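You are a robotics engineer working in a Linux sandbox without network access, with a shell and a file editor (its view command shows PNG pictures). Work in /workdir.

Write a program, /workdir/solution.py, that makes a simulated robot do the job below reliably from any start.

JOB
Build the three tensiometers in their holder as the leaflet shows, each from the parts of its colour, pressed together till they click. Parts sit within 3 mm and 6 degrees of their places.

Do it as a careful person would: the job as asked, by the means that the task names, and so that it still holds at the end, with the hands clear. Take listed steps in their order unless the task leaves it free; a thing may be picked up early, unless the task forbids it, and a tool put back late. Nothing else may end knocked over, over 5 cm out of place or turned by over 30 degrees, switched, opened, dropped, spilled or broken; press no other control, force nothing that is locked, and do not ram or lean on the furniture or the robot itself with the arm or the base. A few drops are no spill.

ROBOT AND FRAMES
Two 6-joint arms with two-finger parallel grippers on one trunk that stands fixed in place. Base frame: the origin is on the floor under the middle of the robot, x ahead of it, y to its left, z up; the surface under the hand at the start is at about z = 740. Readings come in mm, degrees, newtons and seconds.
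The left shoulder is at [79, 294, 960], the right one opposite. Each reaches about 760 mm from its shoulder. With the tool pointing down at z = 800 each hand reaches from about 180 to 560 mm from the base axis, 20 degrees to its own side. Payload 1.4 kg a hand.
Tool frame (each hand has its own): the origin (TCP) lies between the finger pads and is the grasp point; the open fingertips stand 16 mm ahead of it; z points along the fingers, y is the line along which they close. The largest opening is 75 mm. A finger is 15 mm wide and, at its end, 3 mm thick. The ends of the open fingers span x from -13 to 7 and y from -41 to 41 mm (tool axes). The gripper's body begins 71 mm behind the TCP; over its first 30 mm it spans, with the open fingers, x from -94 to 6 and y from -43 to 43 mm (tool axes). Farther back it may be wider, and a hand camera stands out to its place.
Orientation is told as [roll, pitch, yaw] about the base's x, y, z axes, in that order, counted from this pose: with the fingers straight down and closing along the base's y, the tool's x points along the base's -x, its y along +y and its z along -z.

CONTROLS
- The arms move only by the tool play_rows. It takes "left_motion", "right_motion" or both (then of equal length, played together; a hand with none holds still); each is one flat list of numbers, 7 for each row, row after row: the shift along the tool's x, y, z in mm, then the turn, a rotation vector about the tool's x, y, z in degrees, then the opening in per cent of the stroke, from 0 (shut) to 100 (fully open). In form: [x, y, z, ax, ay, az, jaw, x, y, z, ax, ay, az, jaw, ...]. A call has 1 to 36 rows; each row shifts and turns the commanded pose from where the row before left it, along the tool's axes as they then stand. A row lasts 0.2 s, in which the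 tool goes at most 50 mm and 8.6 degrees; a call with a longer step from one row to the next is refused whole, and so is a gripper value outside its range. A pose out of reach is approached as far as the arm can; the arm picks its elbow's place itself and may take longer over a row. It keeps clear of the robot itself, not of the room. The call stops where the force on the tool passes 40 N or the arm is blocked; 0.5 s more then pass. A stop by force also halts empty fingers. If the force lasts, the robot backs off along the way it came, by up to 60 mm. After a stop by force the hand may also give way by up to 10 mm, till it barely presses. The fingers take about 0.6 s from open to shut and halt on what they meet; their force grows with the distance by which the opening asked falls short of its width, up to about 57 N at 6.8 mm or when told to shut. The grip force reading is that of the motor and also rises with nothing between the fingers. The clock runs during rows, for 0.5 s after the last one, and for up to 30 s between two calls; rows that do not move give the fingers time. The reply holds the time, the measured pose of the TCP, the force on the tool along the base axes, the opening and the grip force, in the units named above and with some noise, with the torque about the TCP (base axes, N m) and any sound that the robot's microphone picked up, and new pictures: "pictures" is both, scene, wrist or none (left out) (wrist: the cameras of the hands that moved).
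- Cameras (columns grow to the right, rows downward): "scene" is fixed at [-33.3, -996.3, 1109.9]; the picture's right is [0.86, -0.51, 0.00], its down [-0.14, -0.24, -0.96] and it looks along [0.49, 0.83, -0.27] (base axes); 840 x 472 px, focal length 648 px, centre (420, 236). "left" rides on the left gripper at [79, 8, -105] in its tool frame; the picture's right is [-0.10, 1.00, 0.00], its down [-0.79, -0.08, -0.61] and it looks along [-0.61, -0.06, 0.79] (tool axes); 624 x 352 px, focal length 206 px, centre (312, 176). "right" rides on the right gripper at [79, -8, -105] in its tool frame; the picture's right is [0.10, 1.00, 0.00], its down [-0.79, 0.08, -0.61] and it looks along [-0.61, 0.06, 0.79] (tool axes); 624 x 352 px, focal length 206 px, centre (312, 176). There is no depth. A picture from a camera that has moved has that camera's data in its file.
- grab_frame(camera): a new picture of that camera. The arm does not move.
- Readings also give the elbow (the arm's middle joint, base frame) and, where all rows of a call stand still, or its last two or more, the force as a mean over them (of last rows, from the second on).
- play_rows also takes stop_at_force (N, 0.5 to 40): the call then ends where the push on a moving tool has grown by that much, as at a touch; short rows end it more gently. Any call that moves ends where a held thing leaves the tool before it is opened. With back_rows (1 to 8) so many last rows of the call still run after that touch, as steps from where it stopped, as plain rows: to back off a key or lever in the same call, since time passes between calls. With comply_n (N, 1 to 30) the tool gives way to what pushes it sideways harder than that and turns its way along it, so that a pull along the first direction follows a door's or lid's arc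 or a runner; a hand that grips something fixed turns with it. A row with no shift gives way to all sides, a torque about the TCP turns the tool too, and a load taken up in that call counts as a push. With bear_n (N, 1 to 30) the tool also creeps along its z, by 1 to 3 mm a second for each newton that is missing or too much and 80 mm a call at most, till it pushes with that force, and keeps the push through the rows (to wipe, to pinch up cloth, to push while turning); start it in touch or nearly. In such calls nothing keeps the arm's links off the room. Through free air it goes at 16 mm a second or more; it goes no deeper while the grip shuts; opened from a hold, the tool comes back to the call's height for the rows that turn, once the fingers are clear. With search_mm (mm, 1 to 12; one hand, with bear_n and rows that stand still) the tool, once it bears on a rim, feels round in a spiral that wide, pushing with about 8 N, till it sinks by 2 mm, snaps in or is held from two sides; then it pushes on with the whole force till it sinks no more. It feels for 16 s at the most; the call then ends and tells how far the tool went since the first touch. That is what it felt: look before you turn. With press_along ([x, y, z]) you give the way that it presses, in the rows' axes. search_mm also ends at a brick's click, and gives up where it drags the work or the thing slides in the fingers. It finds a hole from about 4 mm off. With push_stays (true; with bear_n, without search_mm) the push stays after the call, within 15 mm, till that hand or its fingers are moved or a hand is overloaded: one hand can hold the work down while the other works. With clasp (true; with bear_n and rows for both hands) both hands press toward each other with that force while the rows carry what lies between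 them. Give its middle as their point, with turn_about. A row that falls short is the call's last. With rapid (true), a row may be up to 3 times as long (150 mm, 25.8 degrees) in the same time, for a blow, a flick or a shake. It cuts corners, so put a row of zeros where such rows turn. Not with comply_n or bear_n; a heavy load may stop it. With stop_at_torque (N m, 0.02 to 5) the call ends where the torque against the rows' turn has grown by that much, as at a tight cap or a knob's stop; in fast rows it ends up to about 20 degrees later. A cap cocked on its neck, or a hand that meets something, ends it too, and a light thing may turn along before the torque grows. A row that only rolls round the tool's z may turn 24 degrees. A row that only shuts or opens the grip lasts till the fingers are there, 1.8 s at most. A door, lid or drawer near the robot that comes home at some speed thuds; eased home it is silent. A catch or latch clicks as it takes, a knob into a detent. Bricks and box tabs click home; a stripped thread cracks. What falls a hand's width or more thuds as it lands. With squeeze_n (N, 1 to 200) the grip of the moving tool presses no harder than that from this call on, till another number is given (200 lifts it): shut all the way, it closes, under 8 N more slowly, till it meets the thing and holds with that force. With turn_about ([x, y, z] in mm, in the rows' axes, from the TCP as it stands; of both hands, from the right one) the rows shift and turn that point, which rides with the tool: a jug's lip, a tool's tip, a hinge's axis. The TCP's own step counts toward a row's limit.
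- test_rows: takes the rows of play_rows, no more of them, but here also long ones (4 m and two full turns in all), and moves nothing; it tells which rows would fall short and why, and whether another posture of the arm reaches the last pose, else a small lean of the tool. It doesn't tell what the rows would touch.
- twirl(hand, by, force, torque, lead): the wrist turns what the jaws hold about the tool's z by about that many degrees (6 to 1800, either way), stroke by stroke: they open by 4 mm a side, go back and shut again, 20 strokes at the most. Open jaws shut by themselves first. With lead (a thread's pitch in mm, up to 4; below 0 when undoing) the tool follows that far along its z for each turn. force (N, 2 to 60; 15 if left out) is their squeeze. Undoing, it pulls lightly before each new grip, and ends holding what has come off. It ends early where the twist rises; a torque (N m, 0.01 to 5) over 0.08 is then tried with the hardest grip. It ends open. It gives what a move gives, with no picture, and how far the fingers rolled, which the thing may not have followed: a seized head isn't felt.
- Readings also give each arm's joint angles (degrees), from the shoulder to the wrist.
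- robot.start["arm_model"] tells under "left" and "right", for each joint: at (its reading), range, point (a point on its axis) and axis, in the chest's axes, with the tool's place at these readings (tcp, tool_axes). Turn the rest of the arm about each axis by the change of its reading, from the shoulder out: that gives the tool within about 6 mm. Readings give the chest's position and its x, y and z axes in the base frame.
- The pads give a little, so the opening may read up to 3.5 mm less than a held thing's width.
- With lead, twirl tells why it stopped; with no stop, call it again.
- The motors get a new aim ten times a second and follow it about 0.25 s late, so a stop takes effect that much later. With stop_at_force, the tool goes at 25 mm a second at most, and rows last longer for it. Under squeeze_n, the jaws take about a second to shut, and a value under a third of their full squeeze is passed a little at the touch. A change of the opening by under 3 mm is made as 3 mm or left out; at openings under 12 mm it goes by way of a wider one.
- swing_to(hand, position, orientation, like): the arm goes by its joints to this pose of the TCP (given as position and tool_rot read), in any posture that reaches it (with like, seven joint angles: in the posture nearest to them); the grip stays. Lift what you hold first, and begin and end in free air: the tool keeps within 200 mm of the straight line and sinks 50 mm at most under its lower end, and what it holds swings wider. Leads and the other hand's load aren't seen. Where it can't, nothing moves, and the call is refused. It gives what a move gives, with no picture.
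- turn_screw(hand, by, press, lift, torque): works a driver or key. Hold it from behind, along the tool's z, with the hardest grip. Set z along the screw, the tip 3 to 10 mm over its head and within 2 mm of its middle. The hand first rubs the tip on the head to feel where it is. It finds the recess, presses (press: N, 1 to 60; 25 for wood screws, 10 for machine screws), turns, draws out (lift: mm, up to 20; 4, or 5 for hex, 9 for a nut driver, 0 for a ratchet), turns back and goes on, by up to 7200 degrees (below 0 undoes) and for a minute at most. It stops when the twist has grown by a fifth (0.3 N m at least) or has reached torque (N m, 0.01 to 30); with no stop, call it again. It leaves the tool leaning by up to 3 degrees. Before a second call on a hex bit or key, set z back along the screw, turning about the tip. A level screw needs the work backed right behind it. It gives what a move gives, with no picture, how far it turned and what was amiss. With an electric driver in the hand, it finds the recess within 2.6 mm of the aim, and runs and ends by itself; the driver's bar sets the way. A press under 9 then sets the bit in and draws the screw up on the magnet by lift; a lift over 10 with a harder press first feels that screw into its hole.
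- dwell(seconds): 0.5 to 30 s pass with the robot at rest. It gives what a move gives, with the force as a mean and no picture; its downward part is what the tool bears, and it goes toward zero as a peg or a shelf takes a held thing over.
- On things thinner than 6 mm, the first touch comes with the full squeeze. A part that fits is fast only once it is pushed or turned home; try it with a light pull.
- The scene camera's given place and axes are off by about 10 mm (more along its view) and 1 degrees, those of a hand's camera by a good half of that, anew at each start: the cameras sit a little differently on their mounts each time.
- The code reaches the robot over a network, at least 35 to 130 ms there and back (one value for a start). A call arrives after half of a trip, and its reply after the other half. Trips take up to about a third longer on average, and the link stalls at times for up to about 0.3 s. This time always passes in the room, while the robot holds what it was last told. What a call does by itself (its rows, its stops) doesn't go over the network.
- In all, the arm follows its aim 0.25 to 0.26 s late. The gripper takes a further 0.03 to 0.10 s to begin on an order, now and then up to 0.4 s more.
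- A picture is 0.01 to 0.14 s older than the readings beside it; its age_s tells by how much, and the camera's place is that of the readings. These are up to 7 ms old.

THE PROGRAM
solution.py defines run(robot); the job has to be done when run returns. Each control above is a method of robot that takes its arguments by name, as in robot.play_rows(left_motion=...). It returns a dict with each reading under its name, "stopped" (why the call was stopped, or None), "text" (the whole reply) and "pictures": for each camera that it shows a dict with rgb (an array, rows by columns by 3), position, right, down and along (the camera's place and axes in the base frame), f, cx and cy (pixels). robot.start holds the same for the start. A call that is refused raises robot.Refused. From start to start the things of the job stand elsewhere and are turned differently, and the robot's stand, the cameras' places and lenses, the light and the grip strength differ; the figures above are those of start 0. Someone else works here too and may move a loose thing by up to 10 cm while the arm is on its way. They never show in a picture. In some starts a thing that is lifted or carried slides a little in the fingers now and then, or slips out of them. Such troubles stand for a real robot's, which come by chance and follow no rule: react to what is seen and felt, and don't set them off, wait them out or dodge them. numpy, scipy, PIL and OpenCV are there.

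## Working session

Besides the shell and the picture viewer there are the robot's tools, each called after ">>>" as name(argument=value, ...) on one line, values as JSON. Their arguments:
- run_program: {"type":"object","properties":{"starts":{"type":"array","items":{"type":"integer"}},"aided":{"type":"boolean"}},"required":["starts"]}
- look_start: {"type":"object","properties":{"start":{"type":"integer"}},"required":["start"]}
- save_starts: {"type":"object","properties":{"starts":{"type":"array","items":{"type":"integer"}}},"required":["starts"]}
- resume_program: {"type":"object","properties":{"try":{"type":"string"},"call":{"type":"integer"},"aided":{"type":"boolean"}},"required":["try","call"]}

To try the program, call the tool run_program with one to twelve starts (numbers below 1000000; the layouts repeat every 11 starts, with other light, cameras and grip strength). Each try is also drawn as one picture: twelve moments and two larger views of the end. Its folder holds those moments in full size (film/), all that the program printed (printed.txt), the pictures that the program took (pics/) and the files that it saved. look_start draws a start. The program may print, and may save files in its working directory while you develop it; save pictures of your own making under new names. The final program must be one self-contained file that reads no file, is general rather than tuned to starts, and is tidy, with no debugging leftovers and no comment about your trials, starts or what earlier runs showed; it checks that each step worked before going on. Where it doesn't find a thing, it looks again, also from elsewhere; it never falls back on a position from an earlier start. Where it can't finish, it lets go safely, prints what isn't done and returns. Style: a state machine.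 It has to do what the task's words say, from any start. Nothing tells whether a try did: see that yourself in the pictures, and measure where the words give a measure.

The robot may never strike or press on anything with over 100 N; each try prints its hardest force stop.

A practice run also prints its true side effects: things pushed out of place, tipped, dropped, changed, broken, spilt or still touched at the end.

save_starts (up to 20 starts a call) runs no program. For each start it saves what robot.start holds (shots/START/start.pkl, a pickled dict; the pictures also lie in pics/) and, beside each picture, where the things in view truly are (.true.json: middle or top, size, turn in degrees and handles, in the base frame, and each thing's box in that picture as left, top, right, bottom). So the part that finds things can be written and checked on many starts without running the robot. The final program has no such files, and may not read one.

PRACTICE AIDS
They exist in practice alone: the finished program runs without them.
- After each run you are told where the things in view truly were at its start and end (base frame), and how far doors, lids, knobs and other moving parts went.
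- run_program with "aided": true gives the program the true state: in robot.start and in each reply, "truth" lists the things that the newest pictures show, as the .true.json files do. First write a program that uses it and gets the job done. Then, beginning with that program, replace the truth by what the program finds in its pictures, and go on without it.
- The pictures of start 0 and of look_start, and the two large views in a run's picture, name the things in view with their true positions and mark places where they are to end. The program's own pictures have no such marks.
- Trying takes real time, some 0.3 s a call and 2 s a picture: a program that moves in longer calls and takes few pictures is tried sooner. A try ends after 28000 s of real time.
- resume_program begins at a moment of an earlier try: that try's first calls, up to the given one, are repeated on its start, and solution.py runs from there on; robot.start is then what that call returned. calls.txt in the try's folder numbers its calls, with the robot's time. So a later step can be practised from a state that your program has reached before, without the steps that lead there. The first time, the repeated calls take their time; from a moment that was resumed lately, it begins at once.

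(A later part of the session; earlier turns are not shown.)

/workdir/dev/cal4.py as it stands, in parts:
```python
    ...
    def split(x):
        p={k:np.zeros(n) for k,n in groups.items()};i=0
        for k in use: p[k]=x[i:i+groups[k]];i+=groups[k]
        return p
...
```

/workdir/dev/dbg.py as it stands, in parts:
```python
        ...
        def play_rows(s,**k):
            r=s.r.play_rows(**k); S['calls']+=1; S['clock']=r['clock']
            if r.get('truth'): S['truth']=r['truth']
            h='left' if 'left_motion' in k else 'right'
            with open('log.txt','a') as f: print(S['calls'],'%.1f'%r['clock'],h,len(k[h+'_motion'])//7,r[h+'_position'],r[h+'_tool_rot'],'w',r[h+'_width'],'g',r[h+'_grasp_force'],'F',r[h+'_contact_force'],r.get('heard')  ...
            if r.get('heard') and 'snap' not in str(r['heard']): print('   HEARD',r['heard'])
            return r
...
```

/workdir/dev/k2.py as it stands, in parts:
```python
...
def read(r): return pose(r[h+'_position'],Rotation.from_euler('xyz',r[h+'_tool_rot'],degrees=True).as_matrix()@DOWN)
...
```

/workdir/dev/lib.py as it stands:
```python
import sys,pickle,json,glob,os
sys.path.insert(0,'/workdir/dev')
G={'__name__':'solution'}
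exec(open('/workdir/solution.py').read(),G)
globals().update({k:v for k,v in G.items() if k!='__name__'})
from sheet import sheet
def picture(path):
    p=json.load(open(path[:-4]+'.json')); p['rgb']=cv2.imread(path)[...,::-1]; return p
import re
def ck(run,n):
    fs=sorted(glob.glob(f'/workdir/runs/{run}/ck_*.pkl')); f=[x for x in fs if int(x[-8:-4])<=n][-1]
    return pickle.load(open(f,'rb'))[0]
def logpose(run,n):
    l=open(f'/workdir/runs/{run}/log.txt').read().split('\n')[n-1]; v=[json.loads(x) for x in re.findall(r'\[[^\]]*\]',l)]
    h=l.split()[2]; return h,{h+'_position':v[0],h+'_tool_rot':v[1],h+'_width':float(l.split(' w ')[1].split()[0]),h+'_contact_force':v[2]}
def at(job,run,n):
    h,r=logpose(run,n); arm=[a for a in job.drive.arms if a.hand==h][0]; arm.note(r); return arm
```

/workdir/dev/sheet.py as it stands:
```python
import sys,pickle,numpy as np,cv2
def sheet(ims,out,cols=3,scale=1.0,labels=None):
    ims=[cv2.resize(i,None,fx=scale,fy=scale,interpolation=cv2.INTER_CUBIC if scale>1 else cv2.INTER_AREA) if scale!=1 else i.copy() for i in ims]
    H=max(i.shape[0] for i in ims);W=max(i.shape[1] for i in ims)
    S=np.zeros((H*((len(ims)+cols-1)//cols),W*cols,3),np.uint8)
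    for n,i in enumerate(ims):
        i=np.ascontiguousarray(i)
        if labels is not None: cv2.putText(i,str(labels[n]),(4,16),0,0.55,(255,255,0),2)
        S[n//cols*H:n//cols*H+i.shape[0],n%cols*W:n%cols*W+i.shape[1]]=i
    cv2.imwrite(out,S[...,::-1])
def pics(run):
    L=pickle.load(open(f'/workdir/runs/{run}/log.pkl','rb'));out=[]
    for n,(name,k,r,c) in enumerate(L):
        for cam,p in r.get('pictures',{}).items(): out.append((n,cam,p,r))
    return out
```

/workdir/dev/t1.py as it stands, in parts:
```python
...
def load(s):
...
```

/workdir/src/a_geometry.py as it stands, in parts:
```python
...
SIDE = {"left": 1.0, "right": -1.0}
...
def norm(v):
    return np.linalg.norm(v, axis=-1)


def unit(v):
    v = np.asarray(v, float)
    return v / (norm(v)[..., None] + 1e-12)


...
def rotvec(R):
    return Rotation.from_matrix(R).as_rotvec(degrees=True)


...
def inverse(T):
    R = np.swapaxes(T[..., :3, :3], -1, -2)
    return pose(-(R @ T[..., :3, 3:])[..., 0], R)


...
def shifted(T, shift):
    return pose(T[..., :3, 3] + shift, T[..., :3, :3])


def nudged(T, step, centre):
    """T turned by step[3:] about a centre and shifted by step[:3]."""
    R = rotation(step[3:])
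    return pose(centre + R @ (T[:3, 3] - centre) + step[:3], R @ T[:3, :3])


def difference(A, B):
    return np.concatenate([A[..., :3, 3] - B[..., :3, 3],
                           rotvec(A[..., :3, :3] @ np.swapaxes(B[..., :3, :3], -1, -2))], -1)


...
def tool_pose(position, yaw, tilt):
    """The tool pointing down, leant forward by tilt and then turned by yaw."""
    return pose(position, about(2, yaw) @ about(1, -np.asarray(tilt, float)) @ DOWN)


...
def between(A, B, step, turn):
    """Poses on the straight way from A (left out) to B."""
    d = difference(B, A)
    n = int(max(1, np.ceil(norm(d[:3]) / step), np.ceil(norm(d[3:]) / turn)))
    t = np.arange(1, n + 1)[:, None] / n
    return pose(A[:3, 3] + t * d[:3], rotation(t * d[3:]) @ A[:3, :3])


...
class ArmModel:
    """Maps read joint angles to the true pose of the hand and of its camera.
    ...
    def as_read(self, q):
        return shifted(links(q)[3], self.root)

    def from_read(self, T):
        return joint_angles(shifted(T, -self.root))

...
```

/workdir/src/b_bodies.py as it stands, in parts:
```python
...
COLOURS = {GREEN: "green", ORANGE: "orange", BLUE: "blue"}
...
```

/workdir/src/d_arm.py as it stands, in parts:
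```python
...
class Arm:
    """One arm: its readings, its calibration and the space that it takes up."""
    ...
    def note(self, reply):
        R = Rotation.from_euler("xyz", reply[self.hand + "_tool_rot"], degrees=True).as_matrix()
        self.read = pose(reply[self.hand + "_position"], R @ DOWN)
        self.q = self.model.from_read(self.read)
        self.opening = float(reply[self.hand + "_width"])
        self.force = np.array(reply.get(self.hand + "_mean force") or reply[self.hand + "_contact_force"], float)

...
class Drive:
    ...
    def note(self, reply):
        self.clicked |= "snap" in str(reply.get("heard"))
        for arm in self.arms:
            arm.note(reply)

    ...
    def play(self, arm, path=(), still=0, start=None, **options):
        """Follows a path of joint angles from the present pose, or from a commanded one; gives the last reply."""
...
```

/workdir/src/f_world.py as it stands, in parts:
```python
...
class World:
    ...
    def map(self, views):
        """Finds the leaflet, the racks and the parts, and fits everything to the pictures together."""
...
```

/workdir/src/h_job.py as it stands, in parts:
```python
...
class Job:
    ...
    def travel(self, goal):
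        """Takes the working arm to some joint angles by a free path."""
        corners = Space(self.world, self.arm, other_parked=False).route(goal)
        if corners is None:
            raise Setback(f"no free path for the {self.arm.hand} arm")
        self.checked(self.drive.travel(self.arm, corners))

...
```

View /workdir/v/s.png

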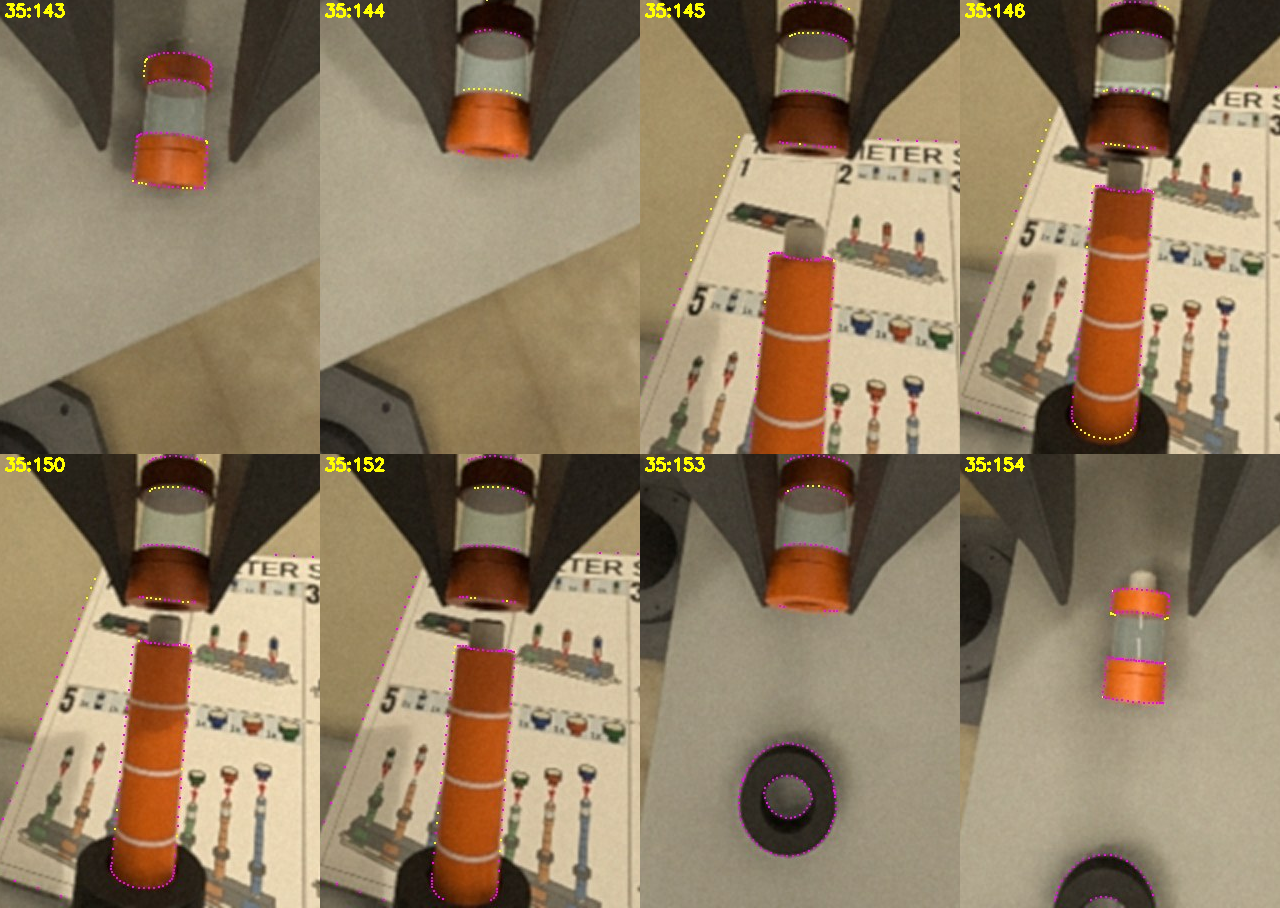

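```bash
cd /workdir; cat > dev/lo.py <<'E'
exec(open('/workdir/dev/lib.py').read())
def records(pat='029_*'):
    seqs=[]
    for run in sorted(glob.glob('/workdir/runs/'+pat)):
        last=None
        for f in sorted(glob.glob(run+'/load_*.pkl')):
            r=pickle.load(open(f,'rb')); r['run']=run.split('/')[-1]
            if not np.isfinite(r['given']).all() or not np.isfinite(r['result']).all(): continue
            if last is None or not np.allclose(last['first'],r['first']): seqs.append([])
            seqs[-1].append(r); last=r
    return seqs
def lean(T): a=T[:3,2]; return np.degrees(np.arctan2(-a[0],-a[2]))
E
cat > dev/l1.py <<'E'
exec(open('/workdir/dev/lo.py').read())
S=records(); print(len(S),sum(map(len,S)))
for s in S:
    d=np.array([difference(r['result'],s[0]['first'])[[0,2,4]] for r in s])
    if np.abs(d[:,:2]).max()>2.5 or np.abs(d[:,2]).max()>4:
        print(s[0]['run'][-2:],s[0]['kind'],COLOURS.get(s[0]['colour']),'lean %.0f'%lean(s[0]['first']),' '.join('%d:%.0f,%.0f,%.0f'%(r['n'],*x) for r,x in zip(s[:7],d)))
E
python dev/l1.py
```

```text
68 256
33 cup green lean 60 12:3,-5,-1 13:3,-5,-1 14:3,-5,-1
33 cup blue lean 45 24:0,0,-1 25:0,0,-1 26:4,-4,1
33 shaft green lean -60 30:0,-0,0 31:-27,-66,-59 32:-27,-66,-59 33:-23,-4,-1
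33 shaft green lean 90 39:-0,1,-0 40:-0,1,-1 41:-2,5,-9 42:-6,10,-13 43:-6,10,-12 44:-6,10,-13 45:-6,10,-12
33 shaft green lean 75 52:-1,-1,1 53:-5,0,-12 54:-3,-4,-45 55:-3,-5,-44 56:-4,-4,-46 57:-2,-4,-45 58:-2,-4,-45
33 shaft green lean -60 63:-1,-1,-1 64:-3,-5,13
33 shaft blue lean 60 81:0,-1,0 82:1,-0,0 83:1,-0,0 84:0,-1,0 85:18,-1,2
35 tube orange lean 112 5:-4,0,-1 6:-4,0,-2
35 shaft green lean 90 37:0,1,-2 38:-3,7,-16 39:-3,7,-15 40:-4,7,-16 41:-4,7,-16 42:-4,7,-15
35 shaft orange lean 45 52:2,-3,2 53:1,-2,2 54:1,-2,2
35 shaft blue lean 90 67:-3,-6,1 68:17,-8,2 69:18,-7,1
35 tube green lean 90 131:-0,0,-1 132:-0,-12,60
35 tube orange lean 68 144:-0,-1,-0 145:-8,7,-8 146:-7,6,-6 147:-8,7,-7 148:-8,7,-8 149:-7,7,-7 150:-7,7,-7
35 gauge green lean -127 163:6,-10,-3 164:7,-10,-4
35 gauge green lean 75 168:-1,1,-0 169:-3,3,-7 170:-3,2,-6
35 shaft blue lean 120 193:-3,-0,-0 194:-3,-0,-1
37 cup blue lean 53 15:3,-2,3 16:6,-7,3 17:6,-7,3 18:6,-7,3 19:6,-7,3 20:6,-7,3 21:6,-7,3
37 shaft green lean -105 27:5,-20,-4 28:5,-20,-3
37 shaft orange lean 38 41:3,-1,2 42:3,-1,2 43:3,-1,3
37 collar None lean 37 62:-2,5,3 63:-1,1,-0 64:-1,1,-0
37 collar None lean 23 68:-1,0,-1 69:-2,3,-2 70:-3,3,-2
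37 gauge orange lean 22 109:2,-3,0 110:2,-3,0 111:2,-3,0
37 gauge blue lean 23 115:2,0,1 116:3,-3,0 117:3,-3,0 118:3,-3,-0 119:3,-3,-0 120:3,-3,1 121:3,-3,1
37 gauge blue lean -127 132:1,-1,-2 133:4,-5,-4
38 cup orange lean 45 12:3,-4,-0 13:3,-4,-0 14:3,-4,0
38 collar None lean 37 46:8,-5,0 47:8,-5,0 48:8,-5,-0
38 gauge orange lean 30 95:1,0,1 96:2,1,5 97:1,1,4
```

```bash
cd /workdir; cat > dev/l2.py <<'E'
import sys,pickle,cv2; sys.path.insert(0,'/workdir/dev'); from sheet import sheet
ims=[];lab=[]
for a in sys.argv[1:]:
    run,ns=a.split(':')
    for n in ns.split(','):
        r=pickle.load(open(f'/workdir/runs/{run}/load_{int(n):03d}.pkl','rb')); ims.append(r['rgb'][::-1,::-1][60:340,232:392]); lab.append(run[-2:]+':'+n)
sheet(ims,'/workdir/v/s.png',cols=8,labels=lab)
E
python dev/l2.py 029_start33:30,31,33,39,40,41,42,52,53,54,63,64,84,85 029_start35:37,38,67,68,131,132 029_start37:27,28 029_start38:46,47
```

```text
(no output)
```

View /workdir/v/s.png

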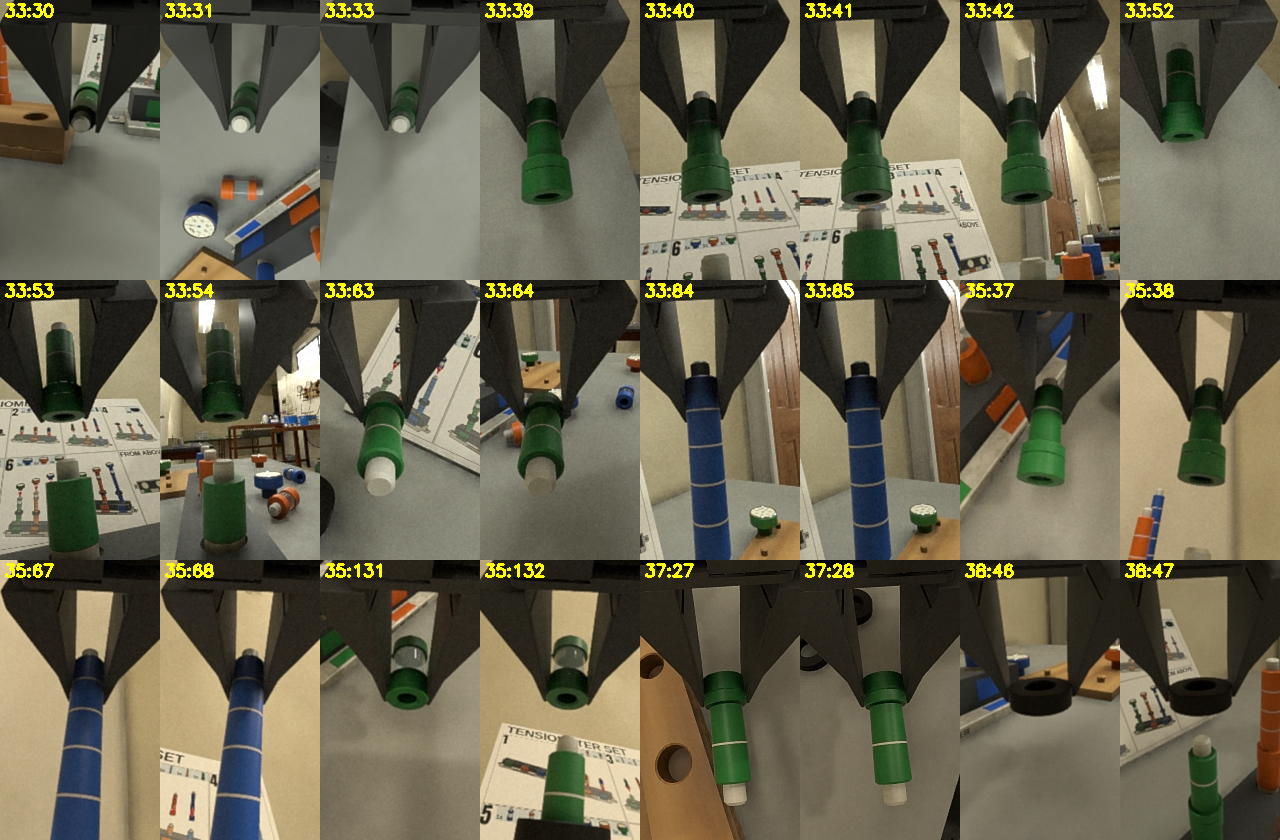

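```bash
cd /workdir; sed -n '/^\[329 .*approach/,/^\[388 /p' runs/029_start35/printed.txt | cut -c1-130 | head -40; sed -n '314,328p' runs/029_start35/log.txt | cut -c1-130
```

```text
[329 529s r564] approach blue shaft at [630. 142. 827.] t1 right lean 90 h124 cost 2.7 open 34 -> STACK
   look 65 target [40 44] c [630.  142.4 826.6] t0.9
   look 66 target [53 57] c [629.5 142.9 826.6] t0.9
[334 537s r569] grasp 
   look 67 load 0.70 d [ 0.  0.  0. -0.] lean 91
[337 541s r573] carry w 18.7
[338 545s r577] line_up 
   look 68 target None c [ 557.1 -317.2  790.1] t0.7 load 0.71 d [ 0.  0.  0. -0.] lean 92
   look 69 target None c [ 557.1 -317.2  790.1] t0.7 load 0.67 d [ 0.2  0.2  1.2 -0.7] lean 91
[346 553s r587] enter 
      push 6.7 0N h 8.1 [ 0.3  0.1 -0.  -0.1  0.  -0. ] [0. 0. 2.]  
      push 3.1 0N h 3.3 [-0.8 -0.4 -0.  -0.1  0.  -0. ] [-1.  0.  1.]  
      push 0.0 0N h 0.8 [-0.4  0.5 -0.  -0.1  0.1 -0. ] [-2. -0.  0.]  
[349 556s r590] press 
      push 0.0 4N h -8.9 [-3.8 -1.6  0.  -0.2  2.4 -0.1] [ 1.  0. -1.]  
      push 0.0 8N h -10.2 [-3.5 -1.6  0.  -0.3  2.7 -0. ] [1. 0. 4.]  
      push 0.0 12N h -12.2 [-2.8 -1.5 -0.  -0.2  3.  -0.2] [-1. -0. 10.]  
      push 0.0 16N h -14.2 [-4.  -0.6 -0.1 -0.   3.8 -0.2] [ 2. -1. 10.]  
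      push 0.0 20N h -16.9 [-5.1 -1.7 -0.1  0.   4.  -0.4] [ 0.  1. 15.]  
      push 0.0 24N h -18.8 [-5.8 -2.1 -0.2 -0.1  4.6 -0.4] [ 1.  0. 17.]  
      push 0.0 28N h -24.7 [-6.2 -0.7 -0.4  0.1  5.6 -0.6] [ 2.  0. 20.]  
      push 0.0 32N h -25.8 [-7.2 -2.5 -0.4  0.1  6.  -0.6] [ 6.  1. 21.]  
      push 0.0 34N h -12.8 [-3.2 -1.3 -0.   1.4  2.3 -0.2] [2. 0. 2.]  stopped in row 2 (right hand): the arm was blocked; the com
[358 565s r602] plumb 
[362 573s r612] leave 
   look 70 target None c [ 557.1 -317.2  790.1] t0.7
   check 8/50 share -0.32 at 0.0 [-0.2 -0.4 -1.3] 3.4
   look 71 target None c [ 557.1 -317.2  790.1] t0.7
   check 24/125 share 0.04 at 0.0 [ 7.1 -3.7  1.1] 4.5
   look 72 target None c [ 557.1 -317.2  790.1] t0.7
   check 25/185 share -0.16 at 0.0 [ 5.6 -3.8  2.4] 4.7
[369 585s r622] choose 
[369 585s r622] search ['blue shaft']
   look 73
   look 74
   look 75
   look 76
   look 77
   look 78
   look 79
314 509.9 right 13 [575.1, 124.7, 921.2] [-3.2, -71.1, 44.6] w 33.3 g 0.0 F [-3.4, -2.1, 2.1]  
315 510.9 right 2 [575.1, 124.7, 921.2] [-3.2, -71.1, 44.5] w 33.3 g 0.1 F [0.0, -0.2, 1.7]  
316 512.4 right 4 [606.6, 144.8, 902.3] [-2.0, -71.2, 43.1] w 33.3 g 0.0 F [-5.2, -3.7, 1.1]  
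317 513.3 right 2 [605.4, 147.5, 903.9] [-2.0, -70.8, 43.3] w 33.3 g 0.0 F [-4.5, -4.4, 0.0]  
318 514.3 right 2 [605.4, 147.5, 903.9] [-2.0, -70.9, 43.3] w 33.3 g 0.1 F [-4.3, -3.6, 0.5]  
319 515.9 right 5 [621.2, 163.0, 896.4] [-1.9, -70.7, 43.6] w 33.3 g 0.0 F [-5.9, -4.9, 0.6]  
320 516.9 right 2 [618.3, 162.3, 890.1] [-1.9, -70.3, 43.2] w 33.3 g 0.0 F [6.7, 4.3, -1.2]  
321 518.2 right 4 [618.2, 162.3, 890.1] [-1.9, -70.3, 43.2] w 33.3 g 0.1 F [6.8, 5.1, -0.1]  
322 520.0 right 6 [584.0, 131.1, 910.4] [-1.9, -70.5, 43.1] w 33.3 g 0.1 F [5.9, 5.7, -1.2]  
323 521.0 right 2 [584.0, 131.1, 909.9] [-1.9, -70.5, 43.1] w 33.3 g 0.1 F [4.0, 3.6, -0.5]  
324 522.8 right 2 [576.7, 120.5, 895.1] [-1.6, -70.4, 42.7] w 33.3 g 0.1 F [-0.3, -1.0, -0.7]  
325 523.7 right 2 [576.7, 120.5, 895.3] [-1.6, -70.4, 42.7] w 33.3 g 0.0 F [1.7, 2.2, -0.7]  
326 525.2 right 4 [606.1, 146.8, 885.4] [-3.0, -71.0, 44.4] w 33.3 g 0.1 F [-10.4, -7.5, 0.8]  
327 526.5 right 4 [606.4, 146.9, 886.3] [-3.0, -71.1, 44.4] w 33.3 g 0.0 F [-3.9, -3.4, 0.8]  
328 528.3 right 6 [570.4, 116.0, 900.3] [-2.8, -70.5, 44.1] w 33.3 g 0.0 F [7.8, 5.8, -2.0]  
```

```bash
cd /workdir; cat > dev/h1.py <<'E'
exec(open('/workdir/dev/lib.py').read())
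for run in sorted(glob.glob('runs/02[79]_*')):
    run=run.split('/')[1]; L=open(f'runs/{run}/printed.txt').read().split('\n'); arms={h:Arm(h) for h in SIDE}
    for i,l in enumerate(L):
        if 'held up' in l or 'reach that' in l:
            n=int(L[i+1][1:].split()[0]); h,r=logpose(run,n); a=arms[h]; a.note(r)
            b=np.radians(a.q[2]-13.76); print(run[-2:],n,l[13:],a.q.round(),'reserve %.0f'%(516*(1-np.cos(b/2))),a.force.round())
E
python dev/h1.py; python - <<'E'
import pickle
s=pickle.load(open('/workdir/shots/0/start.pkl','rb')); print([j['range'] for j in s['arm_model']['left']['joints']] if 'joints' in s['arm_model']['left'] else s['arm_model']['left'].keys())
E
```

```text
t1 551 right hand is held up 22 mm short [-21.  -1. 155.   9.  25. -55.] reserve 345 [ 1. -1.  0.]
33 147 right arm can't reach that far [ 68.  61.  74.  83. -49. -47.] reserve 71 [ 0. -3.  0.]
33 428 right hand is held up 3 mm short [18. 68. 43. 46. -2.  5.] reserve 17 [-8. -1. -0.]
35 37 right hand is held up 3 mm short [-1. 68. 46. 33. -3.  3.] reserve 20 [-4. -0.  0.]
35 224 right hand is held up 5 mm short [21. 69. 22. 73. -0. -2.] reserve 1 [5. 2. 0.]
35 320 right hand is held up 5 mm short [39. 68. 46. -4.  2. -1.] reserve 20 [ 7.  4. -1.]
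35 326 right hand is held up 6 mm short [ 39.  62.  60. -13.   2.  -2.] reserve 41 [-10.  -8.   1.]
35 394 right hand is held up 6 mm short [-1. 65. 26. 73. -6. 14.] reserve 3 [-9. -0.  6.]
35 464 right hand is held up 3 mm short [-6. 69. 39. 47.  7. 37.] reserve 13 [-8.  1.  0.]
35 805 right hand is held up 4 mm short [  2.  73.  33.  54. -12.  31.] reserve 7 [ 8.  1. -1.]
35 811 right hand is held up 8 mm short [-2. 67. 43. 44. -5. 35.] reserve 17 [-8.  1.  0.]
35 834 right arm can't reach that far [-9. 80. 28. 49. 20. 40.] reserve 4 [ 0. -0.  0.]
37 534 left hand is held up 3 mm short [-65.  59.  67.  25.  -5.  -4.] reserve 55 [ 1.  1. -1.]
37 542 left hand is held up 4 mm short [-62.  58.  64.  34. -21.  26.] reserve 49 [ 2. -5. -1.]
37 628 right arm can't reach that far [12. 37. 40. 77. -3. 11.] reserve 13 [5. 1. 2.]
37 632 right arm can't reach that far [ 11.  42.  25.  77.   9. -19.] reserve 3 [-4.  1. -9.]
37 637 right arm can't reach that far [ 11.  37.  36.  81.  10. -19.] reserve 9 [-8. -2. -9.]
37 640 right arm can't reach that far [  9.  26.  47.  84.  10. -21.] reserve 21 [4. 1. 0.]
37 643 right arm can't reach that far [  9.  26.  47.  84.  10. -21.] reserve 21 [ 4.  1. -1.]
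37 646 right arm can't reach that far [  8.  23.  50.  85.  10. -22.] reserve 25 [ 4.  1. -0.]
37 648 right arm can't reach that far [  8.  23.  50.  85.  10. -22.] reserve 25 [ 2.  1. -1.]
37 683 right hand is held up 12 mm short [54. 67. 49. 79.  1. -6.] reserve 24 [2. 2. 0.]
38 72 right hand is held up 3 mm short [43. 47. 92. -5.  3. -4.] reserve 115 [ 2.  2. -2.]
dict_keys(['at', 'range', 'point', 'axis', 'slides', 'tcp', 'tool_axes'])
```

```bash
cd /workdir; cat > /tmp/exp.py <<'E'
import pickle
d=job.drive; arm=d.arms[1]; rng=np.random.default_rng(0)
C=[arm.read.copy()]; LOG=[]
def go(goals,still=1,tag=''):
    rows=[]
    for g in goals:
        for T in between(C[0],g,40,7):
            s=inverse(C[0])@T; C[0]=T; rows.append([*s[:3,3],*rotvec(s[:3,:3]),100])
    rows+= [[0,0,0,0,0,0,100]]*still
    for i in range(0,len(rows),36):
        r=job.robot.play_rows(right_motion=np.ravel(rows[i:i+36]).tolist()); d.note(r)
    LOG.append((tag,C[0].copy(),arm.read.copy(),arm.force.copy(),r['right_joint angles'],r['stopped']))
def R(p,yaw,tilt): return tool_pose(np.array(p,float),yaw,tilt)
for name,P in (('a',R([610,150,960],44,70)),('b',R([585,-124,860],12,22)),('c',R([450,-250,880],0,30)),('d',R([500,-100,900],25,85))):
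    go([shifted(P,[-30,0,30])],tag=name+' near'); go([P],tag=name+' at')
    for k in range(3): go([],still=3,tag=name+' wait')
    for dz in (-1,-2,-3,-4,-3,-2,-1,0,1,2,3): go([shifted(P,[0,0,dz])],tag=name+' z%d'%dz)
    for dx in (1,2,3,2,1,0,-1,-2): go([shifted(P,[dx,0,3])],tag=name+' x%d'%dx)
    q=arm.model.from_read(P)
    for mode in (0,1,2,3):
      for k in range(5):
        go([shifted(P,unit(rng.normal(size=3))*20)],tag='away')
        amp=np.array([.3,.3,.3,1,1,1])*(0,0.5,1,1)[mode]
        seq=([],[1,-.7,.45,-.25,.1],[1,-.7,.45,-.25,.1],[1,1,-.8,-.8,.6,.6,-.45,-.45,.3,.3,-.15,-.15])[mode]
        go([*between(C[0],P,7,3)]+[arm.model.as_read(q+a*amp) for a in seq]+[P],tag=name+' dither%d'%mode)
pickle.dump(LOG,open('exp.pkl','wb'))
E
echo ok
```

```text
ok
```

>>> run_program(starts=[35], aided=true)

```text
start 35: the program ran to its end; ended at 392 s after 256 calls; force stops 0; side effects: none; picture: runs/030_start35/film.png
truly, at the start (base frame, mm): ceramic cup middle [345.0, -113.0, 752.0], turned -173.0 degrees; drip collar middle [362.0, -171.0, 746.0], turned -73.0 degrees; ceramic cup middle [375.0, -308.0, 752.0], turned -50.0 degrees; drip collar middle [371.0, 48.0, 746.0], turned 51.0 degrees; ceramic cup middle [375.0, -71.0, 778.0], turned 78.0 degrees; drip collar middle [390.0, -398.0, 746.0], turned 135.0 degrees; shaft middle [490.0, -197.0, 751.0], turned -131.0 degrees; sight tube middle [683.0, -318.0, 753.0], turned 175.0 degrees; vacuum gauge middle [440.0, -284.0, 757.0], turned -142.0 degrees; shaft middle [591.0, 81.0, 807.0], turned -115.0 degrees; sight tube middle [636.0, -245.0, 753.0], turned 30.0 degrees; vacuum gauge middle [496.0, -586.0, 769.0], turned -31.0 degrees; shaft middle [625.0, 156.0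, 827.0], turned -115.0 degrees; sight tube middle [427.0, -401.0, 753.0], turned -172.0 degrees; vacuum gauge middle [512.0, -362.0, 760.0], turned -33.0 degrees; cup rack middle [550.0, 100.0, 757.0], turned -115.0 degrees
truly, at the end (base frame, mm): ceramic cup middle [345.0, -113.0, 752.0], turned -173.0 degrees; drip collar middle [362.0, -171.0, 746.0], turned -73.0 degrees; ceramic cup middle [375.0, -308.0, 752.0], turned -50.0 degrees; drip collar middle [371.0, 48.0, 746.0], turned 51.0 degrees; ceramic cup middle [375.0, -71.0, 778.0], turned 78.0 degrees; drip collar middle [390.0, -398.0, 746.0], turned 135.0 degrees; shaft middle [490.0, -197.0, 751.0], turned -131.0 degrees; sight tube middle [683.0, -318.0, 753.0], turned 175.0 degrees; vacuum gauge middle [440.0, -284.0, 757.0], turned -142.0 degrees; shaft middle [591.0, 81.0, 807.0], turned -115.0 degrees; sight tube middle [636.0, -245.0, 753.0], turned 30.0 degrees; vacuum gauge middle [496.0, -586.0, 769.0], turned -31.0 degrees; shaft middle [625.0, 156.0, 827.0], turned -115.0 degrees; sight tube middle [427.0, -401.0, 753.0], turned -172.0 degrees; vacuum gauge middle [512.0, -362.0, 760.0], turned -33.0 degrees; cup rack middle [550.0, 100.0, 757.0], turned -115.0 degrees
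END real 150 calls 256
```

```bash
cd /workdir; cat > dev/h2.py <<'E'
exec(open('/workdir/dev/lib.py').read())
L=pickle.load(open(sys.argv[1],'rb')); m=ArmModel('right'); np.set_printoptions(precision=2)
D={}
for tag,C,R_,F,J,st in L:
    e=difference(R_,C); dq=m.from_read(R_)-m.from_read(C)
    if 'dither' in tag: D.setdefault(tag,[]).append(np.r_[e[:3],norm(e[3:])])
    elif tag[0] in sys.argv[2] and tag!='away': print(tag.ljust(7),(R_[:3,3]).round(1),e[:3].round(1),dq,F.round())
for k,v in D.items(): v=np.array(v); print(k,'mean',v.mean(0).round(1),'sd',v.std(0).round(1))
E
python dev/h2.py runs/030_start35/exp.pkl ab
```

```text
a near  [545.4  89.5 986.4] [-34.6 -60.5  -3.6] [ -2.06 -12.86  15.89   6.11  -1.68   4.15] [-4. -3. -1.]
a at    [569.7  81.9 952.4] [-40.3 -68.1  -7.6] [ -2.43 -16.6   24.57   1.37  -1.56   3.74] [-5. -3. -0.]
a wait  [569.4  82.4 952.1] [-40.6 -67.6  -7.9] [ -2.37 -16.52  24.42   1.53  -1.61   3.78] [-5. -3. -1.]
a wait  [569.5  82.4 952.2] [-40.5 -67.6  -7.8] [ -2.38 -16.51  24.37   1.57  -1.6    3.78] [-4. -3. -0.]
a wait  [569.6  82.2 952.2] [-40.4 -67.8  -7.8] [ -2.4  -16.51  24.39   1.56  -1.58   3.76] [-4. -3. -0.]
a z-1   [569.6  82.2 952.2] [-40.4 -67.8  -6.8] [ -2.4  -16.58  24.36   1.56  -1.59   3.76] [-3. -2. -1.]
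a z-2   [569.4  82.7 952.1] [-40.6 -67.3  -5.9] [ -2.37 -16.56  24.11   1.79  -1.53   3.73] [-3. -3. -0.]
a z-3   [568.4  83.6 951.2] [-41.6 -66.4  -5.8] [ -2.24 -16.6   24.17   1.77  -1.55   3.74] [2. 1. 1.]
a z-4   [568.4  83.  950. ] [-41.6 -67.   -6. ] [ -2.27 -16.61  24.16   1.89  -1.61   3.78] [ 2.  2. -1.]
a z-3   [568.9  83.9 951.4] [-41.1 -66.1  -5.6] [ -2.25 -16.52  24.05   1.7   -1.55   3.73] [-2. -2. -1.]
a z-2   [568.6  84.3 951.7] [-41.4 -65.7  -6.3] [ -2.19 -16.51  24.2    1.55  -1.6    3.76] [-1. -1. -1.]
a z-1   [568.3  84.9 952.9] [-41.7 -65.1  -6.1] [ -2.14 -16.52  24.16   1.6   -1.55   3.73] [-1. -1. -2.]
a z0    [568.2  85.2 954.4] [-41.8 -64.8  -5.6] [ -2.11 -16.55  24.08   1.7   -1.58   3.75] [-2. -1. -2.]
a z1    [568.5  84.9 956. ] [-41.5 -65.1  -5. ] [ -2.13 -16.65  24.19   1.59  -1.66   3.78] [-1.  0. -1.]
a z2    [569.1  85.2 957.6] [-40.9 -64.8  -4.4] [ -2.14 -16.53  23.84   1.82  -1.64   3.78] [-2. -0. -1.]
a z3    [569.7  85.1 958.6] [-40.3 -64.9  -4.4] [ -2.19 -16.5   23.87   1.67  -1.61   3.75] [-1. -2. -1.]
a x1    [570.5  85.5 960.1] [-40.5 -64.5  -2.9] [ -2.14 -16.72  24.03   1.62  -1.65   3.76] [-4. -3. -0.]
a x2    [571.2  85.4 958.4] [-40.8 -64.6  -4.6] [ -2.14 -16.8   24.55   1.29  -1.66   3.76] [-4. -2.  0.]
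a x3    [572.3  86.1 959. ] [-40.7 -63.9  -4. ] [ -2.06 -16.89  24.7    1.12  -1.82   3.83] [-5. -3. -0.]
a x2    [570.7  85.5 957. ] [-41.3 -64.5  -6. ] [ -2.1  -16.72  24.58   1.37  -1.69   3.79] [ 8.  6. -0.]
a x1    [570.   84.8 956.3] [-41.  -65.2  -6.7] [ -2.18 -16.49  24.14   1.79  -1.61   3.77] [4. 3. 1.]
a x0    [569.5  85.4 956.8] [-40.5 -64.6  -6.2] [ -2.18 -16.25  23.62   1.97  -1.52   3.72] [ 4.  2. -0.]
a x-1   [567.9  84.6 956.7] [-41.1 -65.4  -6.3] [ -2.18 -16.33  23.64   2.13  -1.61   3.74] [4. 3. 0.]
a x-2   [567.   84.8 957.4] [-41.  -65.2  -5.6] [ -2.19 -16.3   23.54   2.01  -1.5    3.73] [ 5.  2. -1.]
b near  [ 476.7 -192.7  907.2] [-78.3 -68.7  17.2] [ -4.83 -16.15  22.6    2.82  -0.62   0.06] [ 1. -0.  0.]
b at    [ 502.1 -198.1  875.8] [-82.9 -74.1  15.8] [ -5.1  -20.45  32.55  -2.73  -1.02  -0.25] [-4. -1.  0.]
b wait  [ 502.1 -198.1  875.8] [-82.9 -74.1  15.8] [ -5.1  -20.45  32.55  -2.73  -1.02  -0.25] [-3. -1. -0.]
b wait  [ 502.1 -198.1  875.8] [-82.9 -74.1  15.8] [ -5.1  -20.45  32.55  -2.73  -1.02  -0.25] [-3. -0.  0.]
b wait  [ 502.1 -198.1  875.8] [-82.9 -74.1  15.8] [ -5.1  -20.45  32.55  -2.73  -1.02  -0.25] [-3. -1.  0.]
b z-1   [ 502.4 -198.   875.3] [-82.6 -74.   16.3] [ -5.1  -20.32  32.2   -2.52  -1.02  -0.25] [-1.  1.  2.]
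b z-2   [ 502.3 -198.2  874.6] [-82.7 -74.2  16.6] [ -5.12 -20.3   32.1   -2.44  -1.01  -0.27] [-0.  0.  2.]
b z-3   [ 502.4 -198.1  872.8] [-82.6 -74.1  15.8] [ -5.11 -20.06  31.88  -2.35  -1.    -0.26] [-0.  0.  2.]
b z-4   [ 500.9 -198.7  870.7] [-84.1 -74.7  14.7] [ -5.15 -20.15  32.26  -2.45  -0.98  -0.29] [ 2.  1. -1.]
b z-3   [ 501.2 -198.3  871.2] [-83.8 -74.3  14.2] [ -5.1  -20.2   32.47  -2.71  -1.    -0.25] [-1.  0. -1.]
b z-2   [ 502.4 -198.4  873.2] [-82.6 -74.4  15.2] [ -5.15 -20.12  32.12  -2.53  -1.    -0.3 ] [-4.  0. -1.]
b z-1   [ 502.5 -198.5  874.1] [-82.5 -74.5  15.1] [ -5.16 -20.28  32.41  -2.77  -1.    -0.31] [-3. -1. -1.]
b z0    [ 501.2 -198.5  873.5] [-83.8 -74.5  13.5] [ -5.13 -20.39  32.98  -3.03  -0.97  -0.37] [ 0.  0. -1.]
b z1    [ 502.2 -197.9  875.3] [-82.8 -73.9  14.3] [ -5.08 -20.43  32.86  -3.07  -1.    -0.33] [-2. -1. -1.]
b z2    [ 502.1 -198.9  875.2] [-82.9 -74.9  13.2] [ -5.2  -20.44  33.13  -3.24  -0.99  -0.35] [-6. -1. -2.]
b z3    [ 503.4 -198.4  876.6] [-81.6 -74.4  13.6] [ -5.17 -20.39  32.97  -3.32  -1.01  -0.32] [-4. -0. -1.]
b x1    [ 504.2 -198.4  876.7] [-81.8 -74.4  13.7] [ -5.16 -20.71  33.62  -3.65  -1.02  -0.31] [-4. -1. -1.]
b x2    [ 504.9 -198.3  877.7] [-82.1 -74.3  14.7] [ -5.14 -21.    34.    -3.64  -1.02  -0.29] [-5. -1. -0.]
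b x3    [ 505.3 -198.3  878.2] [-82.7 -74.3  15.2] [ -5.11 -21.49  34.84  -4.    -1.03  -0.27] [-4. -0. -0.]
b x2    [ 503.9 -198.5  876.7] [-83.1 -74.5  13.7] [ -5.14 -21.01  34.24  -3.67  -1.    -0.29] [ 3.  0. -0.]
b x1    [ 503.9 -198.5  876.6] [-82.1 -74.5  13.6] [ -5.17 -20.46  33.21  -3.18  -0.99  -0.32] [3. 0. 0.]
b x0    [ 503.6 -198.6  876.8] [-81.4 -74.6  13.8] [ -5.21 -19.92  32.12  -2.54  -0.96  -0.36] [4. 1. 1.]
b x-1   [ 501.4 -198.5  876.9] [-82.6 -74.5  13.9] [ -5.17 -19.98  32.08  -2.45  -0.94  -0.41] [ 4.  1. -1.]
b x-2   [ 500.3 -198.5  877.2] [-82.7 -74.5  14.2] [ -5.17 -19.78  31.57  -2.13  -0.94  -0.41] [5. 2. 1.]
a dither0 mean [-41.9 -65.8  -4.5  11. ] sd [0.7 0.6 1.5 0.2]
a dither1 mean [-43.5 -67.8  -4.2  11. ] sd [0.9 1.2 1.1 0.1]
a dither2 mean [-44.1 -68.6  -3.9  10.8] sd [0.8 0.4 1.5 0.1]
a dither3 mean [-44.  -72.8 -10.2  10.9] sd [0.9 0.4 0.8 0.1]
b dither0 mean [-82.9 -74.5  14.6  10.8] sd [0.5 1.1 0.6 0.1]
b dither1 mean [-83.1 -74.3  13.6  10.9] sd [0.6 0.4 0.6 0.2]
b dither2 mean [-83.  -74.3  14.2  10.9] sd [1.4 0.5 1.1 0.1]
b dither3 mean [-83.  -74.2  15.3  10.8] sd [0.5 0.2 0.5 0.1]
c dither0 mean [-88.8 -59.8  43.7  10.9] sd [0.4 0.8 0.2 0.1]
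c dither1 mean [-89.  -58.8  43.4  10.9] sd [0.1 0.7 0.4 0. ]
c dither2 mean [-88.7 -58.4  43.7  10.8] sd [0.8 0.7 0.7 0.1]
c dither3 mean [-88.8 -58.2  43.5  10.8] sd [0.8 0.2 0.5 0.1]
d dither0 mean [-72.8 -62.8  25.2  10.9] sd [1.  0.6 0.6 0.1]
d dither1 mean [-72.7 -63.4  24.6  11. ] sd [0.6 0.7 0.4 0.2]
d dither2 mean [-72.9 -62.9  24.9  11. ] sd [0.5 0.3 0.2 0.1]
d dither3 mean [-72.4 -62.9  24.8  10.7] sd [0.6 0.5 0.3 0.1]
```

```bash
cd /workdir; cat > /tmp/exp.py <<'E'
import pickle
d=job.drive; arm=d.arms[1]; rng=np.random.default_rng(0); job.arm=d.arms[0]
d.travel(d.arms[0],[d.arms[0].park]); LOG=[]
def rd(goal,n=1,still=1,gain=1):
    e=difference(goal,arm.read); g=nudged(arm.read,gain*e,arm.read[:3,3])
    d.play(arm,arm.model.from_read(between(arm.read,g,7,3)),still=still)
    return difference(arm.read,goal)
for name,q in (('e46',[5,55,46,15,0,0]),('e36',[5,55,36,40,0,0]),('e60',[5,48,60,10,0,0]),('e90',[5,35,90,20,0,0])):
    q=np.array(q,float); P=arm.model.as_read(q); print(name,P[:3,3]); d.travel(arm,[q-[0,8,-12,0,0,0]])
    for gain,still in ((1,1),(0.6,1),(1,4)):
        for k in range(4):
            rd(shifted(P,unit([-1,0,0]+rng.normal(size=3)*.5*[0,1,1]+[0,0,.7])*22))
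            es=[rd(P,still=still)]+[rd(P,still=still,gain=gain) for _ in range(4)]
            LOG.append((name,gain,still,np.array(es)))
pickle.dump(LOG,open('exp.pkl','wb'))
E
echo ok
```

```text
ok
```

>>> run_program(starts=[35], aided=true)

```text
start 35: the program ran to its end; ended at 391 s after 293 calls; force stops 0; side effects: none; picture: runs/031_start35/film.png
truly, at the start (base frame, mm): ceramic cup middle [345.0, -113.0, 752.0], turned -173.0 degrees; drip collar middle [362.0, -171.0, 746.0], turned -73.0 degrees; ceramic cup middle [375.0, -308.0, 752.0], turned -50.0 degrees; drip collar middle [371.0, 48.0, 746.0], turned 51.0 degrees; ceramic cup middle [375.0, -71.0, 778.0], turned 78.0 degrees; drip collar middle [390.0, -398.0, 746.0], turned 135.0 degrees; shaft middle [490.0, -197.0, 751.0], turned -131.0 degrees; sight tube middle [683.0, -318.0, 753.0], turned 175.0 degrees; vacuum gauge middle [440.0, -284.0, 757.0], turned -142.0 degrees; shaft middle [591.0, 81.0, 807.0], turned -115.0 degrees; sight tube middle [636.0, -245.0, 753.0], turned 30.0 degrees; vacuum gauge middle [496.0, -586.0, 769.0], turned -31.0 degrees; shaft middle [625.0, 156.0, 827.0], turned -115.0 degrees; sight tube middle [427.0, -401.0, 753.0], turned -172.0 degrees; vacuum gauge middle [512.0, -362.0, 760.0], turned -33.0 degrees; cup rack middle [550.0, 100.0, 757.0], turned -115.0 degrees
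truly, at the end (base frame, mm): ceramic cup middle [345.0, -113.0, 752.0], turned -173.0 degrees; drip collar middle [362.0, -171.0, 746.0], turned -73.0 degrees; ceramic cup middle [375.0, -308.0, 752.0], turned -50.0 degrees; drip collar middle [371.0, 48.0, 746.0], turned 51.0 degrees; ceramic cup middle [375.0, -71.0, 778.0], turned 78.0 degrees; drip collar middle [390.0, -398.0, 746.0], turned 135.0 degrees; shaft middle [490.0, -197.0, 751.0], turned -131.0 degrees; sight tube middle [683.0, -318.0, 753.0], turned 175.0 degrees; vacuum gauge middle [440.0, -284.0, 757.0], turned -142.0 degrees; shaft middle [591.0, 81.0, 807.0], turned -115.0 degrees; sight tube middle [636.0, -245.0, 753.0], turned 30.0 degrees; vacuum gauge middle [496.0, -586.0, 769.0], turned -31.0 degrees; shaft middle [625.0, 156.0, 827.0], turned -115.0 degrees; sight tube middle [427.0, -401.0, 753.0], turned -172.0 degrees; vacuum gauge middle [512.0, -362.0, 760.0], turned -33.0 degrees; leaflet middle [793.0, -280.0, 873.0], turned -92.0 degrees
e46 [ 742.3 -240.3  978.7]
e36 [ 692.3 -244.7  976.3]
e60 [ 716.7 -242.5  966.3]
e90 [ 566.4 -255.7  862.8]
END real 147 calls 293
```

```bash
cd /workdir; python - <<'E'
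import pickle,numpy as np
np.set_printoptions(precision=1,suppress=True,linewidth=200)
L=pickle.load(open('runs/031_start35/exp.pkl','rb')); D={}
for n,g,s,e in L: D.setdefault((n,g,s),[]).append(np.linalg.norm(e[:,:3],axis=1))
for k,v in D.items(): print(k,' | '.join(' '.join('%.1f'%x for x in r) for r in v))
for n,g,s,e in L[:3]: print(e[:,:3].T, e[:,4])
E
```

```text
('e46', 1, 1) 3.0 4.3 1.7 1.5 1.3 | 3.7 1.3 0.7 2.4 0.7 | 4.5 1.6 4.0 2.9 3.4 | 4.8 1.3 1.1 1.3 0.7
('e46', 0.6, 1) 3.2 2.3 0.9 0.7 0.7 | 5.1 2.1 2.1 2.7 3.0 | 3.3 1.3 0.9 0.8 2.4 | 4.0 1.7 1.6 1.6 0.4
('e46', 1, 4) 2.8 2.0 1.2 2.7 3.9 | 2.2 1.8 3.4 2.5 1.4 | 3.1 0.3 0.6 1.9 2.4 | 3.8 1.3 0.9 1.3 2.3
('e36', 1, 1) 1.1 4.0 1.0 2.6 1.1 | 4.0 4.9 2.9 1.0 0.6 | 6.1 3.5 2.7 3.5 2.0 | 3.6 0.2 0.5 1.6 3.1
('e36', 0.6, 1) 5.8 2.4 0.6 0.5 2.6 | 3.9 1.8 3.5 3.0 0.9 | 1.9 2.0 1.0 1.1 2.3 | 2.9 0.7 1.1 0.9 0.9
('e36', 1, 4) 3.9 1.6 0.8 0.8 2.3 | 0.5 0.5 2.2 5.1 4.2 | 2.5 3.8 3.0 1.9 3.3 | 4.2 0.8 0.2 3.1 2.1
('e60', 1, 1) 2.4 1.2 3.5 0.9 2.8 | 3.4 2.9 1.0 2.4 0.7 | 4.9 1.4 2.5 1.1 1.4 | 3.8 2.6 2.7 2.3 1.5
('e60', 0.6, 1) 2.4 2.1 0.5 0.7 0.9 | 2.1 1.5 1.2 1.8 2.3 | 3.8 2.0 2.5 0.6 1.9 | 4.6 0.9 0.9 1.0 0.9
('e60', 1, 4) 4.5 0.3 3.5 0.2 2.0 | 1.2 1.9 1.9 1.0 0.4 | 3.6 2.3 1.3 1.2 2.3 | 2.0 1.6 2.1 0.8 1.1
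('e90', 1, 1) 0.5 0.5 0.5 1.4 1.6 | 3.3 1.1 1.3 0.8 0.1 | 0.5 1.2 1.7 2.6 1.2 | 2.6 0.8 1.4 1.4 0.5
('e90', 0.6, 1) 2.0 1.3 0.7 1.8 0.9 | 3.4 1.1 1.0 0.9 1.0 | 2.5 1.2 0.9 0.6 0.8 | 2.6 0.5 0.6 0.6 0.9
('e90', 1, 4) 3.0 0.3 0.2 0.9 1.6 | 2.3 1.4 1.6 1.6 0.9 | 1.4 0.6 1.5 0.9 1.2 | 2.4 1.4 1.2 1.4 1.0
[[ 2.9 -0.8  0.7 -0.7 -0.1]
 [ 0.7 -0.1 -0.7  0.2  0.1]
 [-0.3 -4.2  1.4 -1.3  1.3]] [-0.2  0.4 -0.1  0.1 -0.2]
[[-1.5  0.9  0.6 -0.8  0.3]
 [-0.3 -0.1  0.4  0.1 -0.2]
 [ 3.4  0.9  0.  -2.3  0.6]] [-0.3 -0.1  0.   0.4 -0.2]
[[ 0.8  0.2 -0.8  0.4 -0.8]
 [-1.2  1.2  0.5  0.1 -0.7]
 [ 4.3 -1.1 -3.9  2.9 -3.3]] [-0.4  0.   0.3 -0.1  0.3]
```

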